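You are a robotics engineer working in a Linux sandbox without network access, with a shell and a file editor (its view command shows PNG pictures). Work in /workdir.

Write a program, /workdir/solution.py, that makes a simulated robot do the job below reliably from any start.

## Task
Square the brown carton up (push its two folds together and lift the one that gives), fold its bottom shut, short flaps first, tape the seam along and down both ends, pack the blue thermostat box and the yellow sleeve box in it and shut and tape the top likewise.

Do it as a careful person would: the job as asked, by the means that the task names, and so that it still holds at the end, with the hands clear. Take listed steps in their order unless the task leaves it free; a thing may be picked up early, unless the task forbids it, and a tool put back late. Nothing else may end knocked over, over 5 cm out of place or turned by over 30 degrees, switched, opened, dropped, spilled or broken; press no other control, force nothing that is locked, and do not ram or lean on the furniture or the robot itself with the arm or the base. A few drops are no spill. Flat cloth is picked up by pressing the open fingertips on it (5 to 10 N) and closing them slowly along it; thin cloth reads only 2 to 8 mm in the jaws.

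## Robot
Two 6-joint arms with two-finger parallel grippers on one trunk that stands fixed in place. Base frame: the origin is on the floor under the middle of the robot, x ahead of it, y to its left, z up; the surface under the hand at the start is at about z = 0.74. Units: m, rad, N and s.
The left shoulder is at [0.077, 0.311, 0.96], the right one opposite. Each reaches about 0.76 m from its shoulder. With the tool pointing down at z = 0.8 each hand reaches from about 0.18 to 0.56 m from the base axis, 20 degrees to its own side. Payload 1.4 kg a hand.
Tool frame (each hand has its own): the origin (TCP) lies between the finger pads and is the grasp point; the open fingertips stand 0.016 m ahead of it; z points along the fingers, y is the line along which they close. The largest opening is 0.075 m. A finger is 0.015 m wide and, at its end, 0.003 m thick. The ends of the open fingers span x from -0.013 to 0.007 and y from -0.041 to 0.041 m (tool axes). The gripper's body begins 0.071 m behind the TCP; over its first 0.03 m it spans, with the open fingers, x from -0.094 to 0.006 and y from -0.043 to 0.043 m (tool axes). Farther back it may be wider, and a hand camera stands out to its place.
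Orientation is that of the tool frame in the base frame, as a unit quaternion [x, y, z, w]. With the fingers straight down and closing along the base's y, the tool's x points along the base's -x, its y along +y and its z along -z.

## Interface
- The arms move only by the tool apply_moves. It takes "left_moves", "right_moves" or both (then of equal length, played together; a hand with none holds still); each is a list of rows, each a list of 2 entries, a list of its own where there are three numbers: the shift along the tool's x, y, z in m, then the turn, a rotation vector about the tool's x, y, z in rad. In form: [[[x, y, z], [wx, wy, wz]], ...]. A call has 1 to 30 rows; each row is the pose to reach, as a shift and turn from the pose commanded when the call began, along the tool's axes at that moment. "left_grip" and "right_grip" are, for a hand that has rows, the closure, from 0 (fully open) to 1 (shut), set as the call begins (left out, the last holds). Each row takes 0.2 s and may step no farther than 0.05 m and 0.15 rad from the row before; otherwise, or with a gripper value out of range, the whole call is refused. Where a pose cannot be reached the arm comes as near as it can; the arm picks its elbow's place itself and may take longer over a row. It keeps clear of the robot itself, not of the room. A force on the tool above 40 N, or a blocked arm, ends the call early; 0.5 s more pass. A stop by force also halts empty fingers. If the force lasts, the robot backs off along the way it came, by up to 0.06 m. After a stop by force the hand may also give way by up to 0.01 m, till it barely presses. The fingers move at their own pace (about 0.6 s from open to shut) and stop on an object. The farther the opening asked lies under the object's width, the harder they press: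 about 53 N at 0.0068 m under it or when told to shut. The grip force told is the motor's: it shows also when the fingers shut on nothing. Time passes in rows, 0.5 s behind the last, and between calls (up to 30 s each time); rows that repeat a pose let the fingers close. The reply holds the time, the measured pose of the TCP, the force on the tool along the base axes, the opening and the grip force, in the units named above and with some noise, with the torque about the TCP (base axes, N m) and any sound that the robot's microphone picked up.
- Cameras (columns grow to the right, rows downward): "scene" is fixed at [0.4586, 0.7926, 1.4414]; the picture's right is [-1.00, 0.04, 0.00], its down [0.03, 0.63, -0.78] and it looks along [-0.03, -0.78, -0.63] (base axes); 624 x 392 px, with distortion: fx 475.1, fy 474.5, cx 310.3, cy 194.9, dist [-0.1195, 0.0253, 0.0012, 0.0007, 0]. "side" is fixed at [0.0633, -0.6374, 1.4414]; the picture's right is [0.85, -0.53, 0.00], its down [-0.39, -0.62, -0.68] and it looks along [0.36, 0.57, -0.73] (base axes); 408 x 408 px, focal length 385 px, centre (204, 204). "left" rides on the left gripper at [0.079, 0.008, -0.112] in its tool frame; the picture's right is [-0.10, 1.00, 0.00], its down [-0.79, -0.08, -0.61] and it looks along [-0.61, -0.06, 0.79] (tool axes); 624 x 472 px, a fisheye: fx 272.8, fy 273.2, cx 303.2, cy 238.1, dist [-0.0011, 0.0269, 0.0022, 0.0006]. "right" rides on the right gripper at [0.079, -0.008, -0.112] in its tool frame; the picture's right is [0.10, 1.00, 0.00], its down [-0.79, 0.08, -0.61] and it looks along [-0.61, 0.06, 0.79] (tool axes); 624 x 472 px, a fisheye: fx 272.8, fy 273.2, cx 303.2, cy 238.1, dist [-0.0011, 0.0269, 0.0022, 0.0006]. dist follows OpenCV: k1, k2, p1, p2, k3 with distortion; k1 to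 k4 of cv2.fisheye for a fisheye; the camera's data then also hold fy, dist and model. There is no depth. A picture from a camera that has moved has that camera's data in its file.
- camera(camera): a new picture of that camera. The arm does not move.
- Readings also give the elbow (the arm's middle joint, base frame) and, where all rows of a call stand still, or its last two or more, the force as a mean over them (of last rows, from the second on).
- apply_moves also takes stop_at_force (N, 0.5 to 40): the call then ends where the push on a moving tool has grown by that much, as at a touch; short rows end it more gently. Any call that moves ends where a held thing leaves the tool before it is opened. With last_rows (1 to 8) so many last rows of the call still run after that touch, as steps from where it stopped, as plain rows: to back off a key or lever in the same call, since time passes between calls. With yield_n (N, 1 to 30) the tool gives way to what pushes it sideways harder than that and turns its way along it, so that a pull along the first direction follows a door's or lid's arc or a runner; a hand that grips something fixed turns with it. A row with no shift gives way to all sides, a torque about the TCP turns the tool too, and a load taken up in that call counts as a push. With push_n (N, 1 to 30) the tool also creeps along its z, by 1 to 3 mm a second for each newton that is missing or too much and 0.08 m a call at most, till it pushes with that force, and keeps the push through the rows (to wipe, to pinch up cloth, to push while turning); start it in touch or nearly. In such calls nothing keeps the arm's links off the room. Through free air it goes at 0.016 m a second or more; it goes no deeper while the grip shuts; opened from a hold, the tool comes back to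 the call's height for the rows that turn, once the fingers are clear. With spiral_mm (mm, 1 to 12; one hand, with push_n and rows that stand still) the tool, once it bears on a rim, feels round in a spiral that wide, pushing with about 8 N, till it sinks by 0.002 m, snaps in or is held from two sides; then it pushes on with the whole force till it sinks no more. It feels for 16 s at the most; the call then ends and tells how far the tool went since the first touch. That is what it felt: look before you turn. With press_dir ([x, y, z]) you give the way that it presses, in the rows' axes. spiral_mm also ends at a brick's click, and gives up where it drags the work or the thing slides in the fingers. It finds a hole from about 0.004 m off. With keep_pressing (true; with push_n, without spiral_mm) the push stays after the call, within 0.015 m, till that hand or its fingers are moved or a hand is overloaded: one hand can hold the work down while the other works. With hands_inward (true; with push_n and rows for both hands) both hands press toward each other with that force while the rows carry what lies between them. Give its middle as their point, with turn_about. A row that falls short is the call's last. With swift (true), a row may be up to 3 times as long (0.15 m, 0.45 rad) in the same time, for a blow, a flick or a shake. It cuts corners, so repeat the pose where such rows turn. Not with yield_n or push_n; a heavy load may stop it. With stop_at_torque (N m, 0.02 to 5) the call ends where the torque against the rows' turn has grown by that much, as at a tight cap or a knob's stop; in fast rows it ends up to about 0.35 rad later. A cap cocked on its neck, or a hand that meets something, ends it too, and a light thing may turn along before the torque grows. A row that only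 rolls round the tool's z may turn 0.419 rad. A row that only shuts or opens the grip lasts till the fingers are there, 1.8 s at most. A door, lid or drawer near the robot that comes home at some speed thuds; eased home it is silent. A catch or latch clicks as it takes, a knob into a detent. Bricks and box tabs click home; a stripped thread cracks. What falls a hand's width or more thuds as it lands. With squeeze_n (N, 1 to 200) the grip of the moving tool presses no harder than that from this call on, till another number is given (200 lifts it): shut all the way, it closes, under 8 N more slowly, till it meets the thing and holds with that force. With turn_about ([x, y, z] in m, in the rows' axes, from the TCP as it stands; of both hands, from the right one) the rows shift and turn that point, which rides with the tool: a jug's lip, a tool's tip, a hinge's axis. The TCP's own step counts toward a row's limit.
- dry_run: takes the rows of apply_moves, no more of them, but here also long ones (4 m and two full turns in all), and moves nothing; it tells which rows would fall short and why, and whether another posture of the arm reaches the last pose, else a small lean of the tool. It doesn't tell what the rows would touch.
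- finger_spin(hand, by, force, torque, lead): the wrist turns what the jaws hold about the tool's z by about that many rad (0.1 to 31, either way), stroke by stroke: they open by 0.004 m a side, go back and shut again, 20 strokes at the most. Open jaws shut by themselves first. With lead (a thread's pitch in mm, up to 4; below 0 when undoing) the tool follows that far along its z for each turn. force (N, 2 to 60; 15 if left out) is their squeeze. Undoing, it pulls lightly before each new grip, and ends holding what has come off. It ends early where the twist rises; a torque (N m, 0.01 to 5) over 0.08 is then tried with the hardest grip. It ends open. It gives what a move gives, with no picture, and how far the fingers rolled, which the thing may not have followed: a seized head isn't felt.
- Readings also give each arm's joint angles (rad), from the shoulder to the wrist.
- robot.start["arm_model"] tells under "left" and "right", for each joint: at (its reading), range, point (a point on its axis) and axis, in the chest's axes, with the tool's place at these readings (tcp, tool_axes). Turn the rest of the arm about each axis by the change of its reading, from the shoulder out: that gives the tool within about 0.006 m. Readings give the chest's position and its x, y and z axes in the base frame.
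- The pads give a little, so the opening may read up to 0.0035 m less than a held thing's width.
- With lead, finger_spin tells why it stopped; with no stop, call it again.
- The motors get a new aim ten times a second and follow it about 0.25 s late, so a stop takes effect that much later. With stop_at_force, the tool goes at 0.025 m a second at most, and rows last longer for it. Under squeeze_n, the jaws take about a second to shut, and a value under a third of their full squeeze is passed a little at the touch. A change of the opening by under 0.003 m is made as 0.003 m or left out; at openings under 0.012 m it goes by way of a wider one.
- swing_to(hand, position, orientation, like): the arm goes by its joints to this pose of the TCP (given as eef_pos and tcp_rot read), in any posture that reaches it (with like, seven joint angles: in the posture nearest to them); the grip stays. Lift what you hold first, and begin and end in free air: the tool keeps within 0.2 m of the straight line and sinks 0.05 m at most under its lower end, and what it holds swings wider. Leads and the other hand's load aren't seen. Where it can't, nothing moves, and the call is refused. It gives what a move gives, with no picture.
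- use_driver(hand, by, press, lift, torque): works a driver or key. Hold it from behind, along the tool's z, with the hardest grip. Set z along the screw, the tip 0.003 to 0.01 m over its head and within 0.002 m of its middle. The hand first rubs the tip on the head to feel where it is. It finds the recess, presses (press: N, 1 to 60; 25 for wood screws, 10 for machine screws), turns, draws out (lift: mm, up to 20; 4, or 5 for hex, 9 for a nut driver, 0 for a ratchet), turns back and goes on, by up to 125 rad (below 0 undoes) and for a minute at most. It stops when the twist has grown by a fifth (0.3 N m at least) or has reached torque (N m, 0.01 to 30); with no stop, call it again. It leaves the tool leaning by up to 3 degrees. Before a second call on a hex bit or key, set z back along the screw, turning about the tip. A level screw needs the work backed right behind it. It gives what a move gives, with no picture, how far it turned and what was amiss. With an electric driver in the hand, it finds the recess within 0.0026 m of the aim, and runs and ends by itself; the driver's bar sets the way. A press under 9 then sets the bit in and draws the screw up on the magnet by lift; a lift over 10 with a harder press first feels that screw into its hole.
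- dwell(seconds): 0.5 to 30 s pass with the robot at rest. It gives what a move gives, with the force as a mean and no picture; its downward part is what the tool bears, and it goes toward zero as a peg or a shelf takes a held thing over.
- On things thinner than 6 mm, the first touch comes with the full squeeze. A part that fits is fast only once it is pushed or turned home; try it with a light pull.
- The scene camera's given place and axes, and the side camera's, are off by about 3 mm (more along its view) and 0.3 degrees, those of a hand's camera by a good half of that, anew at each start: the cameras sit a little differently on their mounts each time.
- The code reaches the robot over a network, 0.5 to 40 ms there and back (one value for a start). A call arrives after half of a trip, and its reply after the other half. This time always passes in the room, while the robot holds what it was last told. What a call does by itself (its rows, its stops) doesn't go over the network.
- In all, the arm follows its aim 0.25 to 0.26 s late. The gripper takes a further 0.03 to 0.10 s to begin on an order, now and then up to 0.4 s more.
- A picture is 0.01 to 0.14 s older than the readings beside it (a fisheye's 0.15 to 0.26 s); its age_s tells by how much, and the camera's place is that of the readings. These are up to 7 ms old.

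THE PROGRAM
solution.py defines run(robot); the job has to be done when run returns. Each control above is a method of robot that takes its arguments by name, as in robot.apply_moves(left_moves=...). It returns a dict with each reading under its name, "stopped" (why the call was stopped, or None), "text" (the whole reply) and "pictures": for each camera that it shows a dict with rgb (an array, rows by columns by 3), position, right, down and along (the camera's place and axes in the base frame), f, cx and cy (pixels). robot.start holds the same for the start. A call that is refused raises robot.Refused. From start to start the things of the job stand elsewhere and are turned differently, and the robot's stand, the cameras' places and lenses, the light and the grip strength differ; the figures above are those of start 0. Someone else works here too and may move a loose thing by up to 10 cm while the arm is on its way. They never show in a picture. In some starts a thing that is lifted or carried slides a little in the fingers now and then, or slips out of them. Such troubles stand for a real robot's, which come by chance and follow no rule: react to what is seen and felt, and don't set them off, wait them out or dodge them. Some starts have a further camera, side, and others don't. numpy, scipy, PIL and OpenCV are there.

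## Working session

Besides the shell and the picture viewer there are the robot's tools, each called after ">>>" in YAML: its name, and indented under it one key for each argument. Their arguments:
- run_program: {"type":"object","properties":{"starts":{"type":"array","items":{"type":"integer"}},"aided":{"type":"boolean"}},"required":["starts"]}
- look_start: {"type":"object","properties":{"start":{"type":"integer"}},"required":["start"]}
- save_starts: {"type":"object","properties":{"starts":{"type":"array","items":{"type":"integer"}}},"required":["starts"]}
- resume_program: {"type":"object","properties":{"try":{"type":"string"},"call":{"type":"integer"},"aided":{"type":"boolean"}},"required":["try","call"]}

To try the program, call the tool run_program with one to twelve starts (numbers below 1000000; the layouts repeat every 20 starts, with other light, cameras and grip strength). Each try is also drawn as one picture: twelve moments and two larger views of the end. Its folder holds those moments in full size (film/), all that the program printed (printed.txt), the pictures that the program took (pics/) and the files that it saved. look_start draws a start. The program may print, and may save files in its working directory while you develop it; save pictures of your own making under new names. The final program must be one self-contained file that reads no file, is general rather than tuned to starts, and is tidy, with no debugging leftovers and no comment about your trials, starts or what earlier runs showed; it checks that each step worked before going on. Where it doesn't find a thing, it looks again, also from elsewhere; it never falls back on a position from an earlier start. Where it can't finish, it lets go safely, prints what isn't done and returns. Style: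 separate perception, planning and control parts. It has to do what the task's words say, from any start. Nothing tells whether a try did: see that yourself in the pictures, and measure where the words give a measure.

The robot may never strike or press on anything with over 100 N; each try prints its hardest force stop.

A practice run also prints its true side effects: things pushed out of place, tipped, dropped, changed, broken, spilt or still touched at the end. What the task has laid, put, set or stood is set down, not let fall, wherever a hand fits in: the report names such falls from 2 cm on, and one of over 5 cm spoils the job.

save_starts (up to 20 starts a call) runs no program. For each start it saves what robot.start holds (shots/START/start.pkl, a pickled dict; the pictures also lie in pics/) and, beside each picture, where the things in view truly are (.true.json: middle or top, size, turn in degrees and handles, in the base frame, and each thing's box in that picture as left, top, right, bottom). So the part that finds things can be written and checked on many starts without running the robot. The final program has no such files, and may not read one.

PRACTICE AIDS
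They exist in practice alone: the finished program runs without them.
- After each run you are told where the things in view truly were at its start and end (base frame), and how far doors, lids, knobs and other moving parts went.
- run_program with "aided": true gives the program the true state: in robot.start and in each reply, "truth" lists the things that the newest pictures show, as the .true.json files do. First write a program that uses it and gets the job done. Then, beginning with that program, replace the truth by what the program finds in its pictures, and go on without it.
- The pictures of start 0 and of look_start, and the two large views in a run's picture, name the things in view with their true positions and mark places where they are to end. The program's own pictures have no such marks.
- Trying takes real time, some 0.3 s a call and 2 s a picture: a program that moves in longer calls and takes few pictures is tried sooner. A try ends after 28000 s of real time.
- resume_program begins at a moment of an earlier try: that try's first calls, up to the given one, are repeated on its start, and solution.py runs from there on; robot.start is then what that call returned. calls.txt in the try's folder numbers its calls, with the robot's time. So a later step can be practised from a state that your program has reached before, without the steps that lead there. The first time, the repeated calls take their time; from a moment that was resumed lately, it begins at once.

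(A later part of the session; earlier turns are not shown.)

```bash
cd /workdir && cat src/e_control.py src/f_cell.py src/y_run.py
```

```text
# ---------------------------------------------------------------------------------------------
# Control
# ---------------------------------------------------------------------------------------------

class Stopped(Trouble):
    """A move ended early."""


class Press(Pose):
    """A pose in which the hand exerts a force at a point."""

    def __init__(self, pose, force, point):
        super().__init__(pose.p, pose.R)
        self.loads = [(np.array(force, float), np.array(point, float))]


class Body:
    """Both arms. Poses that go in and out are true ones; 'aims' are what the robot is told, which
    allow for the arms' errors and for how far their soft joints yield to loads."""

    def __init__(self, robot):
        self.robot, self.arms = robot, dict(IDEAL)
        self._read(robot.start)
        self.aims = dict(self.readings)
        self.closure = {hand: 1 - self.opening[hand] / OPEN for hand in HANDS}
        self.carried = {hand: [] for hand in HANDS}
        self.adrift, self.heard = set(), ""

    def _read(self, reply):
        self.readings = {hand: Pose(reply[hand + "_eef_pos"],
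                                    Rotation.from_quat(reply[hand + "_tcp_rot"]).as_matrix())
                         for hand in HANDS}
        self.q = {hand: np.delete(reply[hand + "_joint angles"], 2) for hand in HANDS}
        self.opening = {hand: reply[hand + "_gripper_width"] for hand in HANDS}

    def pose(self, hand):
        return self.arms[hand].tool(self.q[hand])

    def lag(self, hand):
        """Distance and angle by which a hand is held back from its aim."""
        return self.aims[hand].apart(self.readings[hand])

    def spheres(self, hand):
        return self.arms[hand].spheres(self.q[hand], hand_spheres(self.opening[hand]))

    def aim(self, hand, pose):
        arm = self.arms[hand]
        q = arm.reach(pose)
        weights = [(weight * Z, pose @ point) for weight, point in self.carried[hand]]
        q = (q + arm.torques(q, getattr(pose, "loads", [])) * (1 / MOTOR_STIFFNESS + arm.give)
             + arm.torques(q, weights) * (1 / CARRYING_STIFFNESS + arm.give))
        return IDEAL[hand].tool(np.clip(q, JOINT_LOW + 0.005, JOINT_HIGH - 0.005))

    def move(self, step=0.03, turn=7.0, rest=0, grip=None, warily=False, **ways):
        """Moves one hand or both, in step with each other, through the poses given under their
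        names; each row is at most 'step' and 'turn' long. 'rest' rows let the arms settle."""
        ways = {hand: [self.aim(hand, pose) for pose in way] for hand, way in ways.items()}
        options = {"stop_at_force": 25} if warily else {}
        for _ in range(4):
            ways = self._play(self._rows(ways, step, turn, rest), grip, **options)
            if not any(ways.values()):
                return
        raise Stopped("a move stops again and again")

    def _rows(self, ways, step, turn, rest):
        rows, last = {hand: [] for hand in ways}, {hand: self.aims[hand] for hand in ways}
        for k in range(max(map(len, ways.values()))):
            goals = {hand: way[min(k, len(way) - 1)] for hand, way in ways.items()}
            lengths = np.array([last[hand].apart(goals[hand]) for hand in ways]) / [step, turn]
            shares = np.linspace(0, 1, int(lengths.max()) + 2)[1:]
            for hand in ways:
                rows[hand] += [last[hand].toward(goals[hand], share) for share in shares]
            last = goals
        return {hand: rows[hand] + [last[hand]] * rest for hand in ways}

    def grip(self, hands, closure, squeeze=200, rows=4):
        """Sets the closure, from 0 (open) to 1 (shut), with the hands held still."""
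        self._play({hand: [self.aims[hand]] * rows for hand in hands}, closure, squeeze_n=squeeze)

    def relax(self, hand):
        """Stops a hand from straining against what it holds."""
        self.move(rest=1, **{hand: [self.pose(hand)]})

    def _play(self, rows, closure, **options):
        """Returns the rows that are left after a stop that does no harm."""
        for first in range(0, len(next(iter(rows.values()))), 30):
            order = dict(options)
            for hand, poses in rows.items():
                steps = [self.aims[hand].inv() @ pose for pose in poses[first:first + 30]]
                order[hand + "_moves"] = [[s.p.tolist(), to_rotvec(s.R).tolist()] for s in steps]
                if closure is not None:
                    order[hand + "_grip"] = self.closure[hand] = float(closure)
            try:
                reply = self.robot.apply_moves(**order)
            except self.robot.Refused as refusal:
                raise Trouble(f"a move was refused: {refusal}") from refusal
            self._read(reply)
            self.heard += "".join(line for line in reply["text"].splitlines() if "heard" in line)
            self.aims.update({hand: poses[:first + 30][-1] for hand, poses in rows.items()})
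            log_move(self, rows, reply) #dev
            if reply["stopped"] or "out of reach" in reply["text"]:
                self.aims.update({hand: self.readings[hand] for hand in rows})
                self.adrift.update(rows)
                return self._after_stop(reply, {hand: poses[first:] for hand, poses in rows.items()})
        return {}

    def _after_stop(self, reply, rows):
        """It does no harm if a row falls just short, or if something that merely touched open
        jaws leaves them."""
        brushed = re.search(r"row (\d+) \((\w+) hand\): the held", reply["stopped"] or "")
        short = re.search(r"row (\d+).*short by ([\d.]+) m and ([\d.]+) rad", reply["text"])
        if brushed and self.closure[brushed[2]] < 1:
            return {hand: poses[int(brushed[1]) - 1:] for hand, poses in rows.items()}
        if short and not reply["stopped"] and float(short[2]) < 0.012 and float(short[3]) < 0.15:
            done = int(short[1])
            if all(poses[done - 1].near(poses[-1], 0.001, 0.1) for poses in rows.values()):
                return {}
            return {hand: poses[done:] for hand, poses in rows.items()}
        raise Stopped(f"a move stopped: {reply['stopped'] or 'out of reach'}")

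    def follow(self, hand, knots, grip=None, rest=3):
        """Runs through a joint-space route in free air."""
        count = int(np.abs(np.diff(knots, axis=0)).max(axis=1).sum() / 0.1) + 2
        way = [self.arms[hand].tool(q) for q in sample_routes(knots[None], count)[0][1:]]
        self.move(step=0.045, turn=8.3, rest=rest, grip=grip, **{hand: way})
        if hand in self.adrift and not self.carried[hand]:
            self.aims[hand] = self.readings[hand]
            self.adrift.discard(hand)


def camera_pose(data):
    return Pose(data["position"], frame(data["along"], data["right"]))


class Eyes:
    """Takes pictures and knows where their cameras are."""

    def __init__(self, robot, body):
        self.robot, self.body = robot, body
        pictures = robot.start["pictures"]
        self.mounts = {hand: body.readings[hand].inv() @ camera_pose(pictures[hand])
                       for hand in HANDS}
        self.fixed = [name for name in pictures if name not in HANDS]

    def take(self, *names):
        return [self.develop(name, self.robot.camera(camera=name)["pictures"][name])
                for name in names]

    def develop(self, name, data):
        body = self.body
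        spheres = [np.concatenate(part)
                   for part in zip(*[body.spheres(hand) for hand in HANDS if hand != name])]
        if name not in HANDS:
            return Picture(name, data, camera_pose(data), (0.003, 0.3), spheres)
        arm, mount = body.arms[name], self.mounts[name]
        q = IDEAL[name].joints(camera_pose(data) @ mount.inv())
        doubt = (0.005, 3.0) if arm is IDEAL[name] else (0.002, 0.4)
        picture = Picture(name, data, arm.camera(q, mount), doubt, spheres)
        picture.hide_gripper(arm.tool(q), body.opening[name])
        picture.joints, picture.mount = q, mount
        return picture


UNKNOWN = Block(Pose([0.55, -0.2, TABLE]), [0.8, 1.4, 0.12])
RESTS = {hand: Pose([0.27, 0.47 * SIDE[hand], 1.0], rz(35 * SIDE[hand]) @ DOWN) for hand in HANDS}


class Cell:
    """The robot and what it knows of the table: moves that keep clear, looks that keep track."""

    def __init__(self, robot):
        self.body = Body(robot)
        self.eyes = Eyes(robot, self.body)
        self.things, self.alternatives, self.unknown = {}, [], [UNKNOWN]
        self.held, self.taken_from, self.homes = dict.fromkeys(HANDS), {}, {}
        self.engaged, self.lost, self.packed = set(), {}, []

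    # Moving

    def obstacles(self, *ignored):
        return [block for name, thing in self.things.items() if name not in ignored
                for block in thing.solids()]

    def room(self, hand, ignored=(), opening=None, held=None, alone=False):
        body, held = self.body, held or self.held[hand]
        spheres = [hand_spheres(body.opening[hand] if opening is None else opening)]
        if held:
            spheres += [block.spheres() for block in held.but(origin=Pose()).solids()]
        other = None if alone else (self.room(OTHER[hand], alone=True), body.q[OTHER[hand]])
        return Room(body.arms[hand], np.vstack(spheres), self.unknown + self.obstacles(*ignored), other)

    def rooms(self, *ignored, opening=0.0):
        """For planning: each arm's room without the other arm."""
        return {hand: self.room(hand, ignored, opening, alone=True) for hand in HANDS}

    def barred(self, hand, q):
        """Whether the other arm is in the way of these joint angles."""
        room = self.room(hand)
        return room.gap_to(q, *room.other) < WANTED_GAP

    def travel(self, hand, goal, grip=None):
        """Takes a hand to a pose, or to joint angles, by a clear way."""
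        body = self.body
        q = body.arms[hand].reach(goal) if isinstance(goal, Pose) else goal
        if self.barred(hand, q):
            self.rest(OTHER[hand])
        room = self.room(hand, opening=None if grip is None else OPEN * (1 - grip))
        body.follow(hand, find_route(room, body.q[hand], q), grip)

    def take_up(self, stances, grip):
        """Takes the hands to their poses, first the one whose way is free."""
        arms = self.body.arms
        for hand in sorted(stances, key=lambda h: self.barred(h, arms[h].joints(stances[h]))):
            self.travel(hand, stances[hand], grip)

    def rest(self, *hands):
        for hand in hands:
            if self.free(hand) and self.body.pose(hand).apart(RESTS[hand])[0] > 0.02:
                q = self.body.arms[hand].joints(RESTS[hand])
                self.body.follow(hand, find_route(self.room(hand), self.body.q[hand], q))

    def free(self, hand):
        return not self.held[hand] and hand not in self.engaged

    def go_to_view(self, hand, target, towards, **limits):
        """Takes the hand's camera near a place, to where it has the target in view."""
        q, places = viewpoints(self.room(hand), self.eyes.mounts[hand], np.array(target), **limits)
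        cost = (np.linalg.norm(places - towards, axis=1)
                + 0.03 * np.linalg.norm(q - self.body.q[hand], axis=1))
        self.travel(hand, q[np.argmin(cost)])

    # Looking

    def view(self, hand, target, towards, **limits):
        self.go_to_view(hand, target, towards, **limits)
        return self.eyes.take(hand)

    def screen(self, pictures, name):
        """Tells the pictures what may hide the named thing."""
        blocks = self.obstacles(name)
        for hand, held in self.held.items():
            if held:
                blocks += held.but(origin=self.body.pose(hand)).solids()
        for picture in pictures:
            picture.screens = [block.grown(0.006) for block in blocks]

    def measure(self, guesses, pictures, distance=0.14, turn=40):
        """Fits the best of some guesses at a thing, from where they are or else from wherever they
        are found near there. Returns nothing unless the pictures show it well."""
        self.screen(pictures, guesses[0].name)
        fits = [Fit(guess, guess.doubts, pictures) for guess in guesses]
        if max(fit.quality for fit in fits) < 0.8:
            fits += [Fit(search(guess, pictures, distance, turn)[0], guess.doubts, pictures)
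                     for guess in guesses]
        fit = max(fits, key=lambda f: f.match.sum() * f.quality)
        log_fit(fit) #dev
        vague = max(fit.errors["x"], fit.errors["y"], 0.002 * fit.errors["yaw"]) > 0.006
        return None if vague or fit.quality < 0.55 else fit.thing

    def expect(self, carton, *others):
        """Notes what the carton is about to become. The next look also tries what it was."""
        self.alternatives = [self.things["carton"], *others]
        self.things["carton"] = carton

    def look(self, name, hands=HANDS):
        """Brings a thing up to date. If need be, the hands go where they see it better."""
        guesses = [self.things[name]] + [t for t in self.alternatives if t.name == name]
        found = self.measure(guesses, self.eyes.take("scene", *hands))
        self.things[name] = found or self.seek(guesses, hands)
        self.alternatives = [t for t in self.alternatives if t.name != name]
        return self.things[name]

    def seek(self, guesses, hands=HANDS, distance=0.14, turn=40):
        """Looks for a thing from several sides until it is found."""
        middle = np.mean([block.pose.p for block in guesses[0].blocks()], axis=0)
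        pictures = []
        for round_, azimuth in enumerate((100, 160, 60)):
            for hand in list(filter(self.free, hands)) or filter(self.free, HANDS):
                place = middle + 0.3 * heading(SIDE[hand] * azimuth, -50)
                with suppress(Trouble):
                    pictures += self.view(hand, middle, place, far=0.5)
            found = self.measure(guesses, pictures + self.eyes.take(*self.eyes.fixed),
                                 distance * (1 + round_), min(turn * (1 + round_ / 2), 180))
            if found:
                return found
            hands = HANDS
        raise Trouble(f"the {guesses[0].name} is not to be seen")

    def approach(self, name, plan, *arguments, grip=1, eyes=None):
        """Takes the hands near a thing and looks at it from there, over again until it is where it
        was expected. plan(cell, thing, *arguments) gives the hands' stances and the details of what
        they are to do. Returns the thing and these details."""
        stances, details = plan(self, self.things[name], *arguments)
        for _ in range(4):
            expected = self.things[name]
            self.take_up(stances, grip)
            thing = self.look(name, eyes or tuple(stances))
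            stances, details = plan(self, thing, *arguments)
            if thing.moved_from(expected) < 0.02:
                self.take_up({hand: stance for hand, stance in stances.items()
                              if not self.body.pose(hand).near(stance, 0.03, 16)}, grip)
                return thing, details
        raise Trouble(f"the {name} does not stay in its place")


def from_first(ways):
    """A plan whose stances are the first poses of the hands' ways."""
    return {hand: way[0] for hand, way in ways.items()}, ways


# ---------------------------------------------------------------------------------------------
# The job: its order, and what is done when a step fails
# ---------------------------------------------------------------------------------------------

def back_off(cell, hand):
    """Draws a hand back, as far as may be along its fingers, until it is clear of everything."""
    body = cell.body
    if hand in cell.engaged and body.opening[hand] > 0.0012:
        body.grip([hand], AJAR)
    cell.engaged.discard(hand)
    for _ in range(5):
        room, pose = cell.room(hand), body.pose(hand)
        if room.gap(body.q[hand]) > 0.012:
            return
        ways = [pose.backed(0.035).raised(0.005), pose.backed(0.02).raised(0.02), pose.raised(0.03)]
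        if cell.held[hand] and cell.held[hand].name == "tape gun":
            ways.reverse()
        rooms = {hand: cell.room(hand, cell.things)}
        body.move(step=0.012, **{hand: [choose(
            ways, lambda way: ease(rooms, {hand: [way]}), "draw back", 0.008, -1)]})


def free_hands(cell):
    """Breaks off what the hands are doing. They let the carton go and set down what they hold."""
    cell.body.adrift.update(HANDS)
    for hand in HANDS:
        if cell.held[hand] and not holds(cell, hand):
            cell.lost[cell.held[hand].name] = hand
            let_go(cell, hand, 0.5)
    for hand in HANDS:
        with suppress(Stopped):
            cell.body.relax(hand)
    for hand in HANDS[::-1]:
        with suppress(Trouble):
            back_off(cell, hand)
    for hand in HANDS:
        if cell.held[hand] and cell.taken_from[hand].p[2] > TABLE + CARD:
            cell.taken_from[hand] = on_table(*SLOTS[0])
        if cell.held[hand]:
            put(cell, hand, cell.taken_from[hand])


def find_lost(cell, name, hand):
    thing, found = cell.things[name], None
    cell.unknown = [UNKNOWN]
    if name in BOXES and cell.things["carton"].upright:
        go_over_carton(cell, 0.12)
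        found = find_inside(cell, thing)
    cell.things[name] = found or cell.seek(thing.fallen(), (hand,), 0.2, 180)
    cell.unknown = []


def recover(cell):
    """Frees the hands and finds out how things stand."""
    touched = bool(cell.engaged) or any(thing.name == "carton" for thing in cell.alternatives)
    free_hands(cell)
    if touched:
        cell.expect(cell.things["carton"].sprung(), *cell.alternatives)
        cell.rest(*HANDS)
        cell.look("carton")
    for name in list(cell.lost):
        find_lost(cell, name, cell.lost[name])
        del cell.lost[name]


def clear_hands(cell):
    cell.rest(*HANDS)


JOB = {"finding the things": [survey, calibrate, find_things],
       "squaring the carton up": [clear_the_table, slide_into_place, square_up, stand_bottom_up],
       "folding the bottom shut": [crease_short_flaps, fold_flaps],
       "taping the bottom": [tape_seam],
       "packing the boxes": [turn_over, pack],
       "folding the top shut": [crease_short_flaps, fold_flaps],
       "taping the top": [tape_seam],
       "putting the tape gun back": [put_gun_back],
       "taking the hands clear": [clear_hands]}
ATTEMPTS = 4


def do_step(cell, step):
    for attempt in range(ATTEMPTS):
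        try:
            if attempt:
                recover(cell)
            return step(cell)
        except Trouble as trouble:
            log('!! retry', trouble) #dev
            if attempt == ATTEMPTS - 1:
                raise


def lay_down_here(cell):
    """Sets what could not be taken to its place down right under the hand."""
    for hand in filter(cell.held.get, HANDS):
        base = cell.body.pose(hand) @ cell.held[hand].base
        set_down(cell, hand, on_table(*base.p[:2], base.yaw))


def give_up(cell):
    """Leaves the table as safe and tidy as it still can be."""
    for step in (free_hands, lay_down_here, recover, put_gun_back, free_hands, clear_hands):
        with suppress(Trouble):
            step(cell)


def run(robot):
    cell, to_do = Cell(robot), list(JOB)
    try:
        while to_do:
            for step in JOB[to_do[0]]:
                do_step(cell, step)
            del to_do[0]
    except Trouble as trouble:
        print(f"Stopped, because {trouble}. Not done: {', '.join(to_do)}.")
        give_up(cell)
```

```bash
cd /workdir && cat src/g_steps.py src/i_flaps.py
```

```text
# ---------------------------------------------------------------------------------------------
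# The job: getting ready
# ---------------------------------------------------------------------------------------------

BOXES = {"yellow sleeve box": "yellow", "blue thermostat box": "blue"}
FLAT = Carton(lying=True, wall=2.0)


def survey(cell):
    """Finds the carton and the leaflet from the fixed cameras, with the arms aside if need be."""
    for attempt in range(3):
        pictures = cell.eyes.take(*cell.eyes.fixed, *HANDS[:2 * attempt])
        carton, scores = search(FLAT, pictures, turn=60)
        if scores.max() > 0.7:
            break
        if attempt == 0:
            cell.rest(*HANDS)
        else:
            cell.travel("right", Pose([0.3, -0.3, 1.05], ry(-25) @ DOWN))
    else:
        raise Trouble("the carton is not to be seen")
    cell.things["carton"] = carton
    find_leaflet(cell, pictures)


def find_leaflet(cell, pictures):
    cell.screen(pictures, "leaflet")
    leaflet, scores = search(Leaflet(), pictures, turn=45)
    if scores.max() > 0.55:
        cell.things["leaflet"] = leaflet
        log("leaflet", leaflet.x, leaflet.y, leaflet.yaw, scores) #dev


def calibrate(cell):
    """Learns how each arm truly stands, by looking at the flat carton in several postures."""
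    body, eyes, doubts = cell.body, cell.eyes, Thing.doubts
    for hand in ("right", "left"):
        cell.rest(OTHER[hand])
        pictures = eyes.take(*eyes.fixed)
        carton = cell.measure([cell.things["carton"]], pictures)
        if hand == "right" or (carton and carton.moved_from(cell.things["carton"]) > 0.015):
            cell.things["carton"], doubts = carton or cell.things["carton"], Thing.doubts
        carton = cell.things["carton"]
        postures, _ = viewpoints(cell.room(hand), eyes.mounts[hand], carton.pose.p,
                                 far=0.45 if hand == "left" else 0.36, steepness=32)
        for q in spread_out(postures, body.q[hand], 5):
            cell.travel(hand, q)
            pictures += eyes.take(hand)
            pictures[-1].doubt = (0.0012, 0.2)
        pictures += eyes.take("scene")
        cell.screen(pictures, "carton")
        fit = Calibration(hand, carton, doubts, pictures)
        log_fit(fit); log("cal", hand, fit.arm.offsets / DEG, (fit.arm.base - IDEAL[hand].base) * 1e3, fit.arm.mount_error * [1e3, 1e3, 1e3, 1, 1, 1]) #dev
        if fit.quality < 0.7 or (fit.match < 0.4 * fit.seen - 5).any():
            raise Trouble("the pictures of the carton do not agree")
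        body.arms[hand], cell.things["carton"] = fit.arm, fit.thing
        doubts = {"x": 0.0005, "y": 0.0005, "yaw": 0.15}


def find_things(cell):
    """Finds the boxes and the tape gun. The calibrated cameras look where the fixed ones point."""
    cell.rest("right")
    pictures = cell.view("left", [0.46, 0.05, TABLE], [0.33, 0.15, 1.1], near=0.33, far=0.45)
    pictures += cell.view("right", [0.44, -0.6, TABLE], [0.33, -0.55, 1.05], near=0.3, far=0.42)
    pictures += cell.eyes.take(*cell.eyes.fixed)
    find_leaflet(cell, pictures)
    wanted = [(Box(name=name, colour=colour), 90) for name, colour in BOXES.items()]
    for thing, turn in wanted + [(Gun(), 180)]:
        cell.screen(pictures, thing.name)
        thing = search(thing, pictures, turn=turn)[0]
        hand = "left" if thing.y > -0.2 else "right"
        cell.things[thing.name] = (cell.measure([thing], pictures)
                                   or cell.seek([thing], (hand,), 0.4, turn))
    cell.unknown = []


# Taking and putting

def tip_at(point, R):
    """The tool's pose with its fingertips at a point."""
    return Pose(point - R @ FINGERTIP, R)


def pressing(point, R, force):
    return Press(tip_at(point, R), force, point)


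def hover(pose, height=0.035):
    """The pose from which a grasp is reached, and by which it is left."""
    return pose.backed(0.035).raised(height)


def grasp_ease(rooms, hand, pose):
    return ease(rooms, {hand: [pose, hover(pose, 0.01)]})


def close_on(cell, hand, name, grasp):
    """Shuts the hand on a thing, at this pose in the thing's frame. Returns whether it has it."""
    body, thing = cell.body, cell.things[name]
    body.grip([hand], 1, thing.squeeze, rows=7)
    if abs(body.opening[hand] - thing.thickness) > 0.006:
        body.grip([hand], 0.1)
        return False
    held = cell.held[hand] = cell.things.pop(name).but(origin=Pose()).at(grasp.inv())
    body.carried[hand] = [(held.weight, held.base @ held.centre)]
    cell.taken_from[hand] = thing.base
    cell.homes.setdefault(name, thing.base)
    return True


def plan_taking(cell, thing, hand, plan, *arguments):
    """plan(cell, thing, hand, *arguments) gives a grasp, as the tool's pose in the thing's frame,
    and the details of where the thing is to go."""
    grasp, details = plan(cell, thing, hand, *arguments)
    return {hand: hover(thing.base @ grasp)}, (grasp, details)


def take(cell, hand, name, plan, *arguments):
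    """Grasps a box or the gun as the plan says. Returns the plan's details."""
    thing, (grasp, details) = cell.approach(name, plan_taking, hand, plan, *arguments, grip=0)
    pose = thing.base @ grasp
    cell.body.move(step=0.018, rest=2, warily=True, **{hand: [hover(pose, 0.005), pose]})
    if not close_on(cell, hand, name, grasp):
        cell.body.move(rest=2, **{hand: [hover(pose, 0.005), hover(pose)]})
        cell.alternatives += thing.fallen()
        raise Trouble(f"the {name} is not between the fingers")
    return details


def lift(cell, hand, height):
    pose = cell.taken_from[hand].raised(height) @ cell.held[hand].base.inv()
    cell.body.move(step=0.012, rest=1, **{hand: [pose]})


def holds(cell, hand):
    return abs(cell.body.opening[hand] - cell.held[hand].thickness) < 0.01


def feel_and_look(cell, hand):
    """Checks that the hand still holds its thing, and measures how it sits in the fingers."""
    held, (picture,) = cell.held[hand], cell.eyes.take(hand)
    if not holds(cell, hand):
        raise Trouble(f"the {held.name} has slipped out of the fingers")
    tool = cell.body.arms[hand].tool(picture.joints)
    picture.doubt = (0.001, 0.15)
    fit = Fit(held.but(origin=tool), held.play, [picture], (40, 24, 12, 6, 4))
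    log_fit(fit) #dev
    if fit.quality > 0.5:
        cell.held[hand] = fit.thing.but(origin=Pose())
    return cell.held[hand]


def let_go(cell, hand, closure=0.0):
    """Opens the hand; its thing is then taken to lie under it."""
    body, held = cell.body, cell.held[hand]
    thing = held.but(origin=Thing.origin).at(body.pose(hand) @ held.base)
    cell.things[held.name] = thing.but(z=0.0, pitch=0.0, roll=0.0)
    cell.held[hand], body.carried[hand] = None, []
    body.grip([hand], closure)
    return cell.things[held.name]


def set_down(cell, hand, place):
    """Lowers the thing in the hand from just above a place, and lets go."""
    body = cell.body
    pose = place @ feel_and_look(cell, hand).base.inv()
    body.move(step=0.008, rest=2, **{hand: [pose.raised(0.012), pose]})
    body.carried[hand] = []
    body.move(step=0.006, **{hand: [pose]})
    name = let_go(cell, hand).name
    body.move(step=0.02, rest=2, **{hand: [hover(pose, 0.005), hover(pose)]})
    cell.look(name, (hand,))


def put(cell, hand, place):
    cell.travel(hand, place.raised(0.035) @ cell.held[hand].base.inv())
    set_down(cell, hand, place)


# Moving loose things about

SLOTS = [(x, 0.205, yaw) for x in (0.335, 0.495) for yaw in (0, 180)]
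HANDOVERS = [(x, y, yaw + turn) for x, y, yaw, turn in product(
    (0.42, 0.36, 0.48), (0.0, -0.04), (0, 30, 60, -30), (0, 180))]


def plan_move(cell, thing, hand, spots):
    """A grasp and a place, at one of the spots (x, y, yaw), with which this hand can move it."""
    rooms = cell.rooms(thing.name, opening=OPEN)
    spots = sorted(spots, key=lambda spot: abs(spot[0] - thing.x) > 0.09)
    bulk = thing.base.inv() @ np.vstack([block.spheres()[:, :3] for block in thing.solids()])
    clear = [place for place in (on_table(*spot) for spot in spots) if not any(
        block.distance(place @ bulk).min() < 0.03 for block in cell.obstacles(thing.name))]

    def ratings(grasp):
        return [min(grasp_ease(rooms, hand, place @ grasp), 0.015) for place in clear]

    def rate(grasp):
        rating = grasp_ease(rooms, hand, thing.base @ grasp)
        return min(rating, max(ratings(grasp), default=-1)) if rating > 0 else rating

    grasp = choose(thing.grasps(), rate, f"move the {thing.name}", 0.015, 0.006)
    return grasp, clear[np.argmax(ratings(grasp))]


def move_thing(cell, hand, name, spots):
    place = take(cell, hand, name, plan_move, spots)
    lift(cell, hand, 0.035)
    put(cell, hand, place)


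def plan_laying_flat(cell, thing, hand):
    """A grasp, and the poses that tip a thing over a long edge."""
    rooms = cell.rooms(thing.name, opening=OPEN)

    def way(grasp, y):
        edge = Pose(Y * y)
        poses = [thing.base @ edge @ Pose(0.002 * Z, rx(-np.sign(y) * angle)) @ edge.inv() @ grasp
                 for angle in (0, 16, 32, 48)]
        return poses + [poses[-1].backed(0.05)]

    options = ((grasp, way(grasp, y)) for grasp in thing.grasps() for y in thing.tipping_edges())
    return choose(options, lambda o: ease(rooms, {hand: o[1]}), f"lay the {thing.name} flat", 0.012)


def lay_flat(cell, hand, name):
    way = take(cell, hand, name, plan_laying_flat)
    cell.body.move(step=0.008, turn=4, rest=2, **{hand: way[:-1]})
    cell.alternatives += let_go(cell, hand).fallen()
    cell.body.move(step=0.008, rest=2, **{hand: [way[-1], way[-1].raised(0.03)]})
    cell.look(name, (hand,))


def plan_raking(cell, thing):
    rooms, block = cell.rooms(thing.name), thing.solids()[-1]
    middle = np.array([*block.pose.p[:2], TABLE])
    out = unit(middle - [0.25, np.clip(middle[1] + 0.15, -0.4, 0), TABLE])
    edge = np.min(block.half / (np.abs(out @ block.pose.R) + 1e-9))

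    def way(dip):
        R = frame(cos(dip) * out - sin(dip) * Z, -out)
        stages = ((0, 0.07), (0.03, 0.06), (0.03, 0.02), (-0.06, 0.02), (-0.055, 0.07))
        return [tip_at(middle + out * (edge + beyond) + Z * z, R) for beyond, z in stages]

    options = [{hand: way(dip)} for dip in (65, 55, 48, 42) for hand in HANDS]
    return from_first(choose(options, lambda o: ease(rooms, o), f"reach the {thing.name}", 0.012))


def rake(cell, name):
    """Draws a thing that is too far away to be grasped nearer, with a fingertip behind it."""
    _, ways = cell.approach(name, plan_raking)
    cell.body.move(step=0.012, rest=2, **ways)
    cell.look(name, tuple(ways))


def possible(plan, *arguments):
    with suppress(Trouble):
        plan(*arguments)
        return True
    return False


def advance(cell, things, *goals):
    """Does the best that can be done to bring one of the things nearer to where it is wanted. Each
    goal is a hand with the spots where it may put a thing."""
    for (hand, spots), thing in product(goals, things):
        if thing.on_side and possible(plan_laying_flat, cell, thing, hand):
            return lay_flat(cell, hand, thing.name)
        if not thing.on_side and possible(plan_move, cell, thing, hand, spots):
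            return move_thing(cell, hand, thing.name, spots)
    return rake(cell, max(things, key=lambda thing: thing.x).name)


def in_slot(box):
    return abs(wrap(box.yaw, 180)) < 12 and any(np.hypot(box.x - x, box.y - y) < 0.02
                                                for x, y, _ in SLOTS)


def clear_the_table(cell):
    """Lines the boxes up on the left, out of the way. The right hand passes on a far one."""
    for _ in range(8):
        boxes = [cell.things[name] for name in BOXES if name in cell.things]
        waiting = sorted((box for box in boxes if not in_slot(box)), key=lambda box: -box.y)
        if not waiting:
            return
        advance(cell, waiting, ("left", SLOTS), ("right", HANDOVERS))
        cell.rest("right")
    raise Trouble("the boxes do not stay where they are put")


# Flaps

LONG_FLAP = {"left": "near", "right": "far"}
BENT, CREASED = 25.0, 44.0
BAR_REACH = 0.056
BAR_TIP, BAR_HEEL = np.array([-0.004, 0, 0.016]), np.array([-0.09, 0, -0.052])


def creasing_ways(carton, pitch):
    """Both hands' poses that bend the short flaps in and let them up again. The fingers' sloping
    sides meet the flaps' edges and so press the carton down, which keeps it from shearing."""
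    def on_flap(hand, bend):
        lean = np.interp(bend, (0, 30, 95), (-5, 5, 25))
        out = np.interp(bend, (0, 25), (0.009, 0.005))
        flap = carton.flap(hand, bend)
        R = carton.rim.R @ ry(-pitch) @ rx(-SIDE[hand] * lean) @ DOWN
        return pressing(flap @ [out, 0, 0.06], R, -flap.R[:, 0] * 3 * max(bend, 0) / 90)

    bends = (-22, -5, 10, 25, 40, 55, 70, 85, 98, 70, 45, 25)
    return {hand: [on_flap(hand, bend) for bend in bends] for hand in HANDS}


def short_flap_ways(carton, azimuth):
    """The poses in which the right fingers' sloping edge, like a bar, comes down on the edge of the
    right flap, while the left fingertip tucks the left flap under it. Neither may slide on the
    card, which would drag the carton along."""
    rim = carton.rim

    def tip(bend):
        flap = carton.flap("left", bend)
        point = flap @ [0.005, 0, 0.05] - 0.03 * rim.R[:, 0]
        return pressing(point, rim.R @ ry(-9) @ rx(-40) @ DOWN, -flap.R[:, 0] * 2.5 * bend / 90)

    def bar(bend, force):
        R = rim.R @ frame(heading(azimuth, 53), Z)
        edge = carton.flap("right", bend) @ [CARD / 2, 0, FLAP]
        pose = Pose(edge + rim.R @ [0.017, BAR_REACH + LENGTH / 2 - FLAP, 0] - R @ BAR_TIP, R)
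        return Press(pose, -force * Z, pose @ ((BAR_TIP + BAR_HEEL) / 2))

    stages = np.arange(9)
    left = [tip(bend) for bend in np.interp(stages, (0, 4), (carton.left, 84))]
    right = [bar(carton.right + share * (90 - carton.right), 6 * share ** 2)
             for share in np.interp(stages, (2, 8), (0, 1))]
    return {"left": [tip(carton.left - 25), *left, left[-1].raised(0.015), left[-1].backed(0.08)],
            "right": [right[0].raised(0.025), *right, right[-1], right[-1]]}


def flap_grip(carton, hand, bend, pitch, lead=0, back=0.0):
    """The pose in which a hand holds its long flap by the end. With a lead, the hand is rolled
    ahead of the flap."""
    R = ry(-lead) @ frame([0, cos(pitch), -sin(pitch)], -SIDE[hand] * Z)
    return (carton.flap(LONG_FLAP[hand], bend) @ Pose([0, -0.092, 0.054], R)).backed(back)


def long_flap_way(carton, hand, pitch, lead):
    """Poses that take a long flap, crease it and bring it back to about where it will rest."""
    bend = getattr(carton, LONG_FLAP[hand])
    way = [flap_grip(carton, hand, bend, pitch, max(lead - bend, 0), back) for back in (0.05, 0)]
    return way + [flap_grip(carton, hand, max(further, bend), pitch)
                  for further in (25, 38, 52, 66, 82, 62, CREASED)]


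def plan_creasing(cell, carton):
    rooms, options = cell.rooms("carton"), (creasing_ways(carton, pitch) for pitch in (18, 25, 32))
    return from_first(choose(options, lambda o: ease(rooms, o), "crease the short flaps"))


def crease_short_flaps(cell):
    """Gives the short flaps a first bend. Once they lean inward, they keep the carton square."""
    bring_to_hand(cell)
    carton, ways = cell.approach("carton", plan_creasing)
    if abs(carton.wall - 90) > 8:
        raise Trouble("the carton has not stayed square")
    cell.expect(carton.but(wall=90.0, left=48.0, right=48.0))
    cell.body.move(step=0.009, rest=2, **ways)
    carton = cell.look("carton")
    if min(carton.left, carton.right) < BENT:
        raise Trouble("the short flaps have not been creased")


def plan_short_flaps(cell, carton):
    rooms = cell.rooms("carton")
    options = (short_flap_ways(carton, azimuth) for azimuth in (90, 96, 85))
    return from_first(choose(options, lambda o: ease(rooms, o), "fold the short flaps", 0.015))


def fold_short_flaps(cell):
    """Folds the short flaps and leaves the right hand lying across them."""
    carton, ways = cell.approach("carton", plan_short_flaps)
    cell.expect(carton.but(left=90.0, right=90.0))
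    cell.engaged.add("right")
    cell.body.move(step=0.007, rest=2, **ways)
    tell('bar') #dev
    if cell.body.pose("right").p[2] > ways["right"][-1].p[2] + 0.02:
        raise Trouble("the short flaps have not gone down")
    cell.alternatives = []


def plan_long_flap(cell, carton, hand):
    bar = carton.rim.inv() @ cell.body.pose("right") @ BAR_TIP
    if "right" in cell.engaged and abs(bar[1] - BAR_REACH) > 0.02:
        raise Trouble("the short flaps are not both held down")
    wide, shut = cell.rooms("carton", opening=OPEN), cell.rooms("carton")
    pitches = (20, 15, 25, 10, 30, 5) if hand == "left" else (30, 35, 25, 40, 20, 45)
    way, pitch = choose(
        ((long_flap_way(carton, hand, pitch, lead), pitch)
         for pitch, lead in product(pitches, (0, 15, 22))),
        lambda o: min(ease(wide, {hand: o[0][:2]}), ease(shut, {hand: o[0][2:]})),
        f"fold the {LONG_FLAP[hand]} flap", 0.018)
    return {hand: way[0]}, (way, pitch)


def take_long_flap(cell, hand):
    """Grips the hand's long flap. Returns the poses that crease it, and the hand's pitch."""
    _, (way, pitch) = cell.approach("carton", plan_long_flap, hand, grip=0)
    cell.body.move(step=0.01, **{hand: way[:2]})
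    if not pinch_card(cell, hand):
        raise Trouble(f"the {LONG_FLAP[hand]} flap is not between the fingers")
    return way[2:], pitch


def bend_flap(cell, hand, way, rest=2, lag=8):
    """Rolls a hand with its flap. A flap that jams holds it back and pries the fingers apart."""
    cell.body.move(step=0.01, turn=5, rest=rest, **{hand: way})
    if not 0.0012 < cell.body.opening[hand] < 0.008 or cell.body.lag(hand)[1] > lag:
        raise Trouble(f"the {LONG_FLAP[hand]} flap has jammed or slipped out of the fingers")


def crease_long_flap(cell, hand, way):
    cell.expect(cell.things["carton"].but(**{LONG_FLAP[hand]: CREASED}))
    bend_flap(cell, hand, way[:-2], rest=4, lag=18)
    tell('down') #dev
    bend_flap(cell, hand, way[-2:], rest=0)
    cell.alternatives = []


def carry(cell, place, pitch):
    """Slides the carton to a place by its near flap, which the left hand holds."""
    carton = cell.things["carton"]
    start, end = (flap_grip(c, "left", CREASED, pitch) for c in (carton, carton.at(place)))
    cell.expect(carton.at(place))
    cell.body.move(step=0.012, turn=3, rest=3, left=[start.raised(0.004), end.raised(0.004), end])


def fold_flaps(cell):
    """Folds the short flaps, creases the long ones over them, and brings the carton to where its
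    seam can be taped."""
    body = cell.body
    bring_to_hand(cell)
    if cell.things["carton"].near < BENT:
        fold_short_flaps(cell)
    way, pitch = take_long_flap(cell, "left")
    bend_flap(cell, "left", way[:2])
    if "right" in cell.engaged:
        bar = body.pose("right")
        body.move(step=0.015, right=[bar.raised(0.02), bar.backed(0.12).raised(0.02)])
        cell.engaged.discard("right")
    crease_long_flap(cell, "left", way[2:])
    crease_long_flap(cell, "right", take_long_flap(cell, "right")[0])
    release_card(cell, "right")
    tell('far up') #dev
    cell.rest("right")
    carry(cell, taping_place(cell, pitch), pitch)
    release_card(cell, "left")
    tell('carried') #dev
    rim = cell.things["carton"].rim
    cell.go_to_view("right", rim.p, rim @ [-0.03, -0.27, 0.13])
    carton = cell.look("carton")
    if min(carton.near, carton.far) < BENT:
        raise Trouble("the long flaps have not been creased")
```

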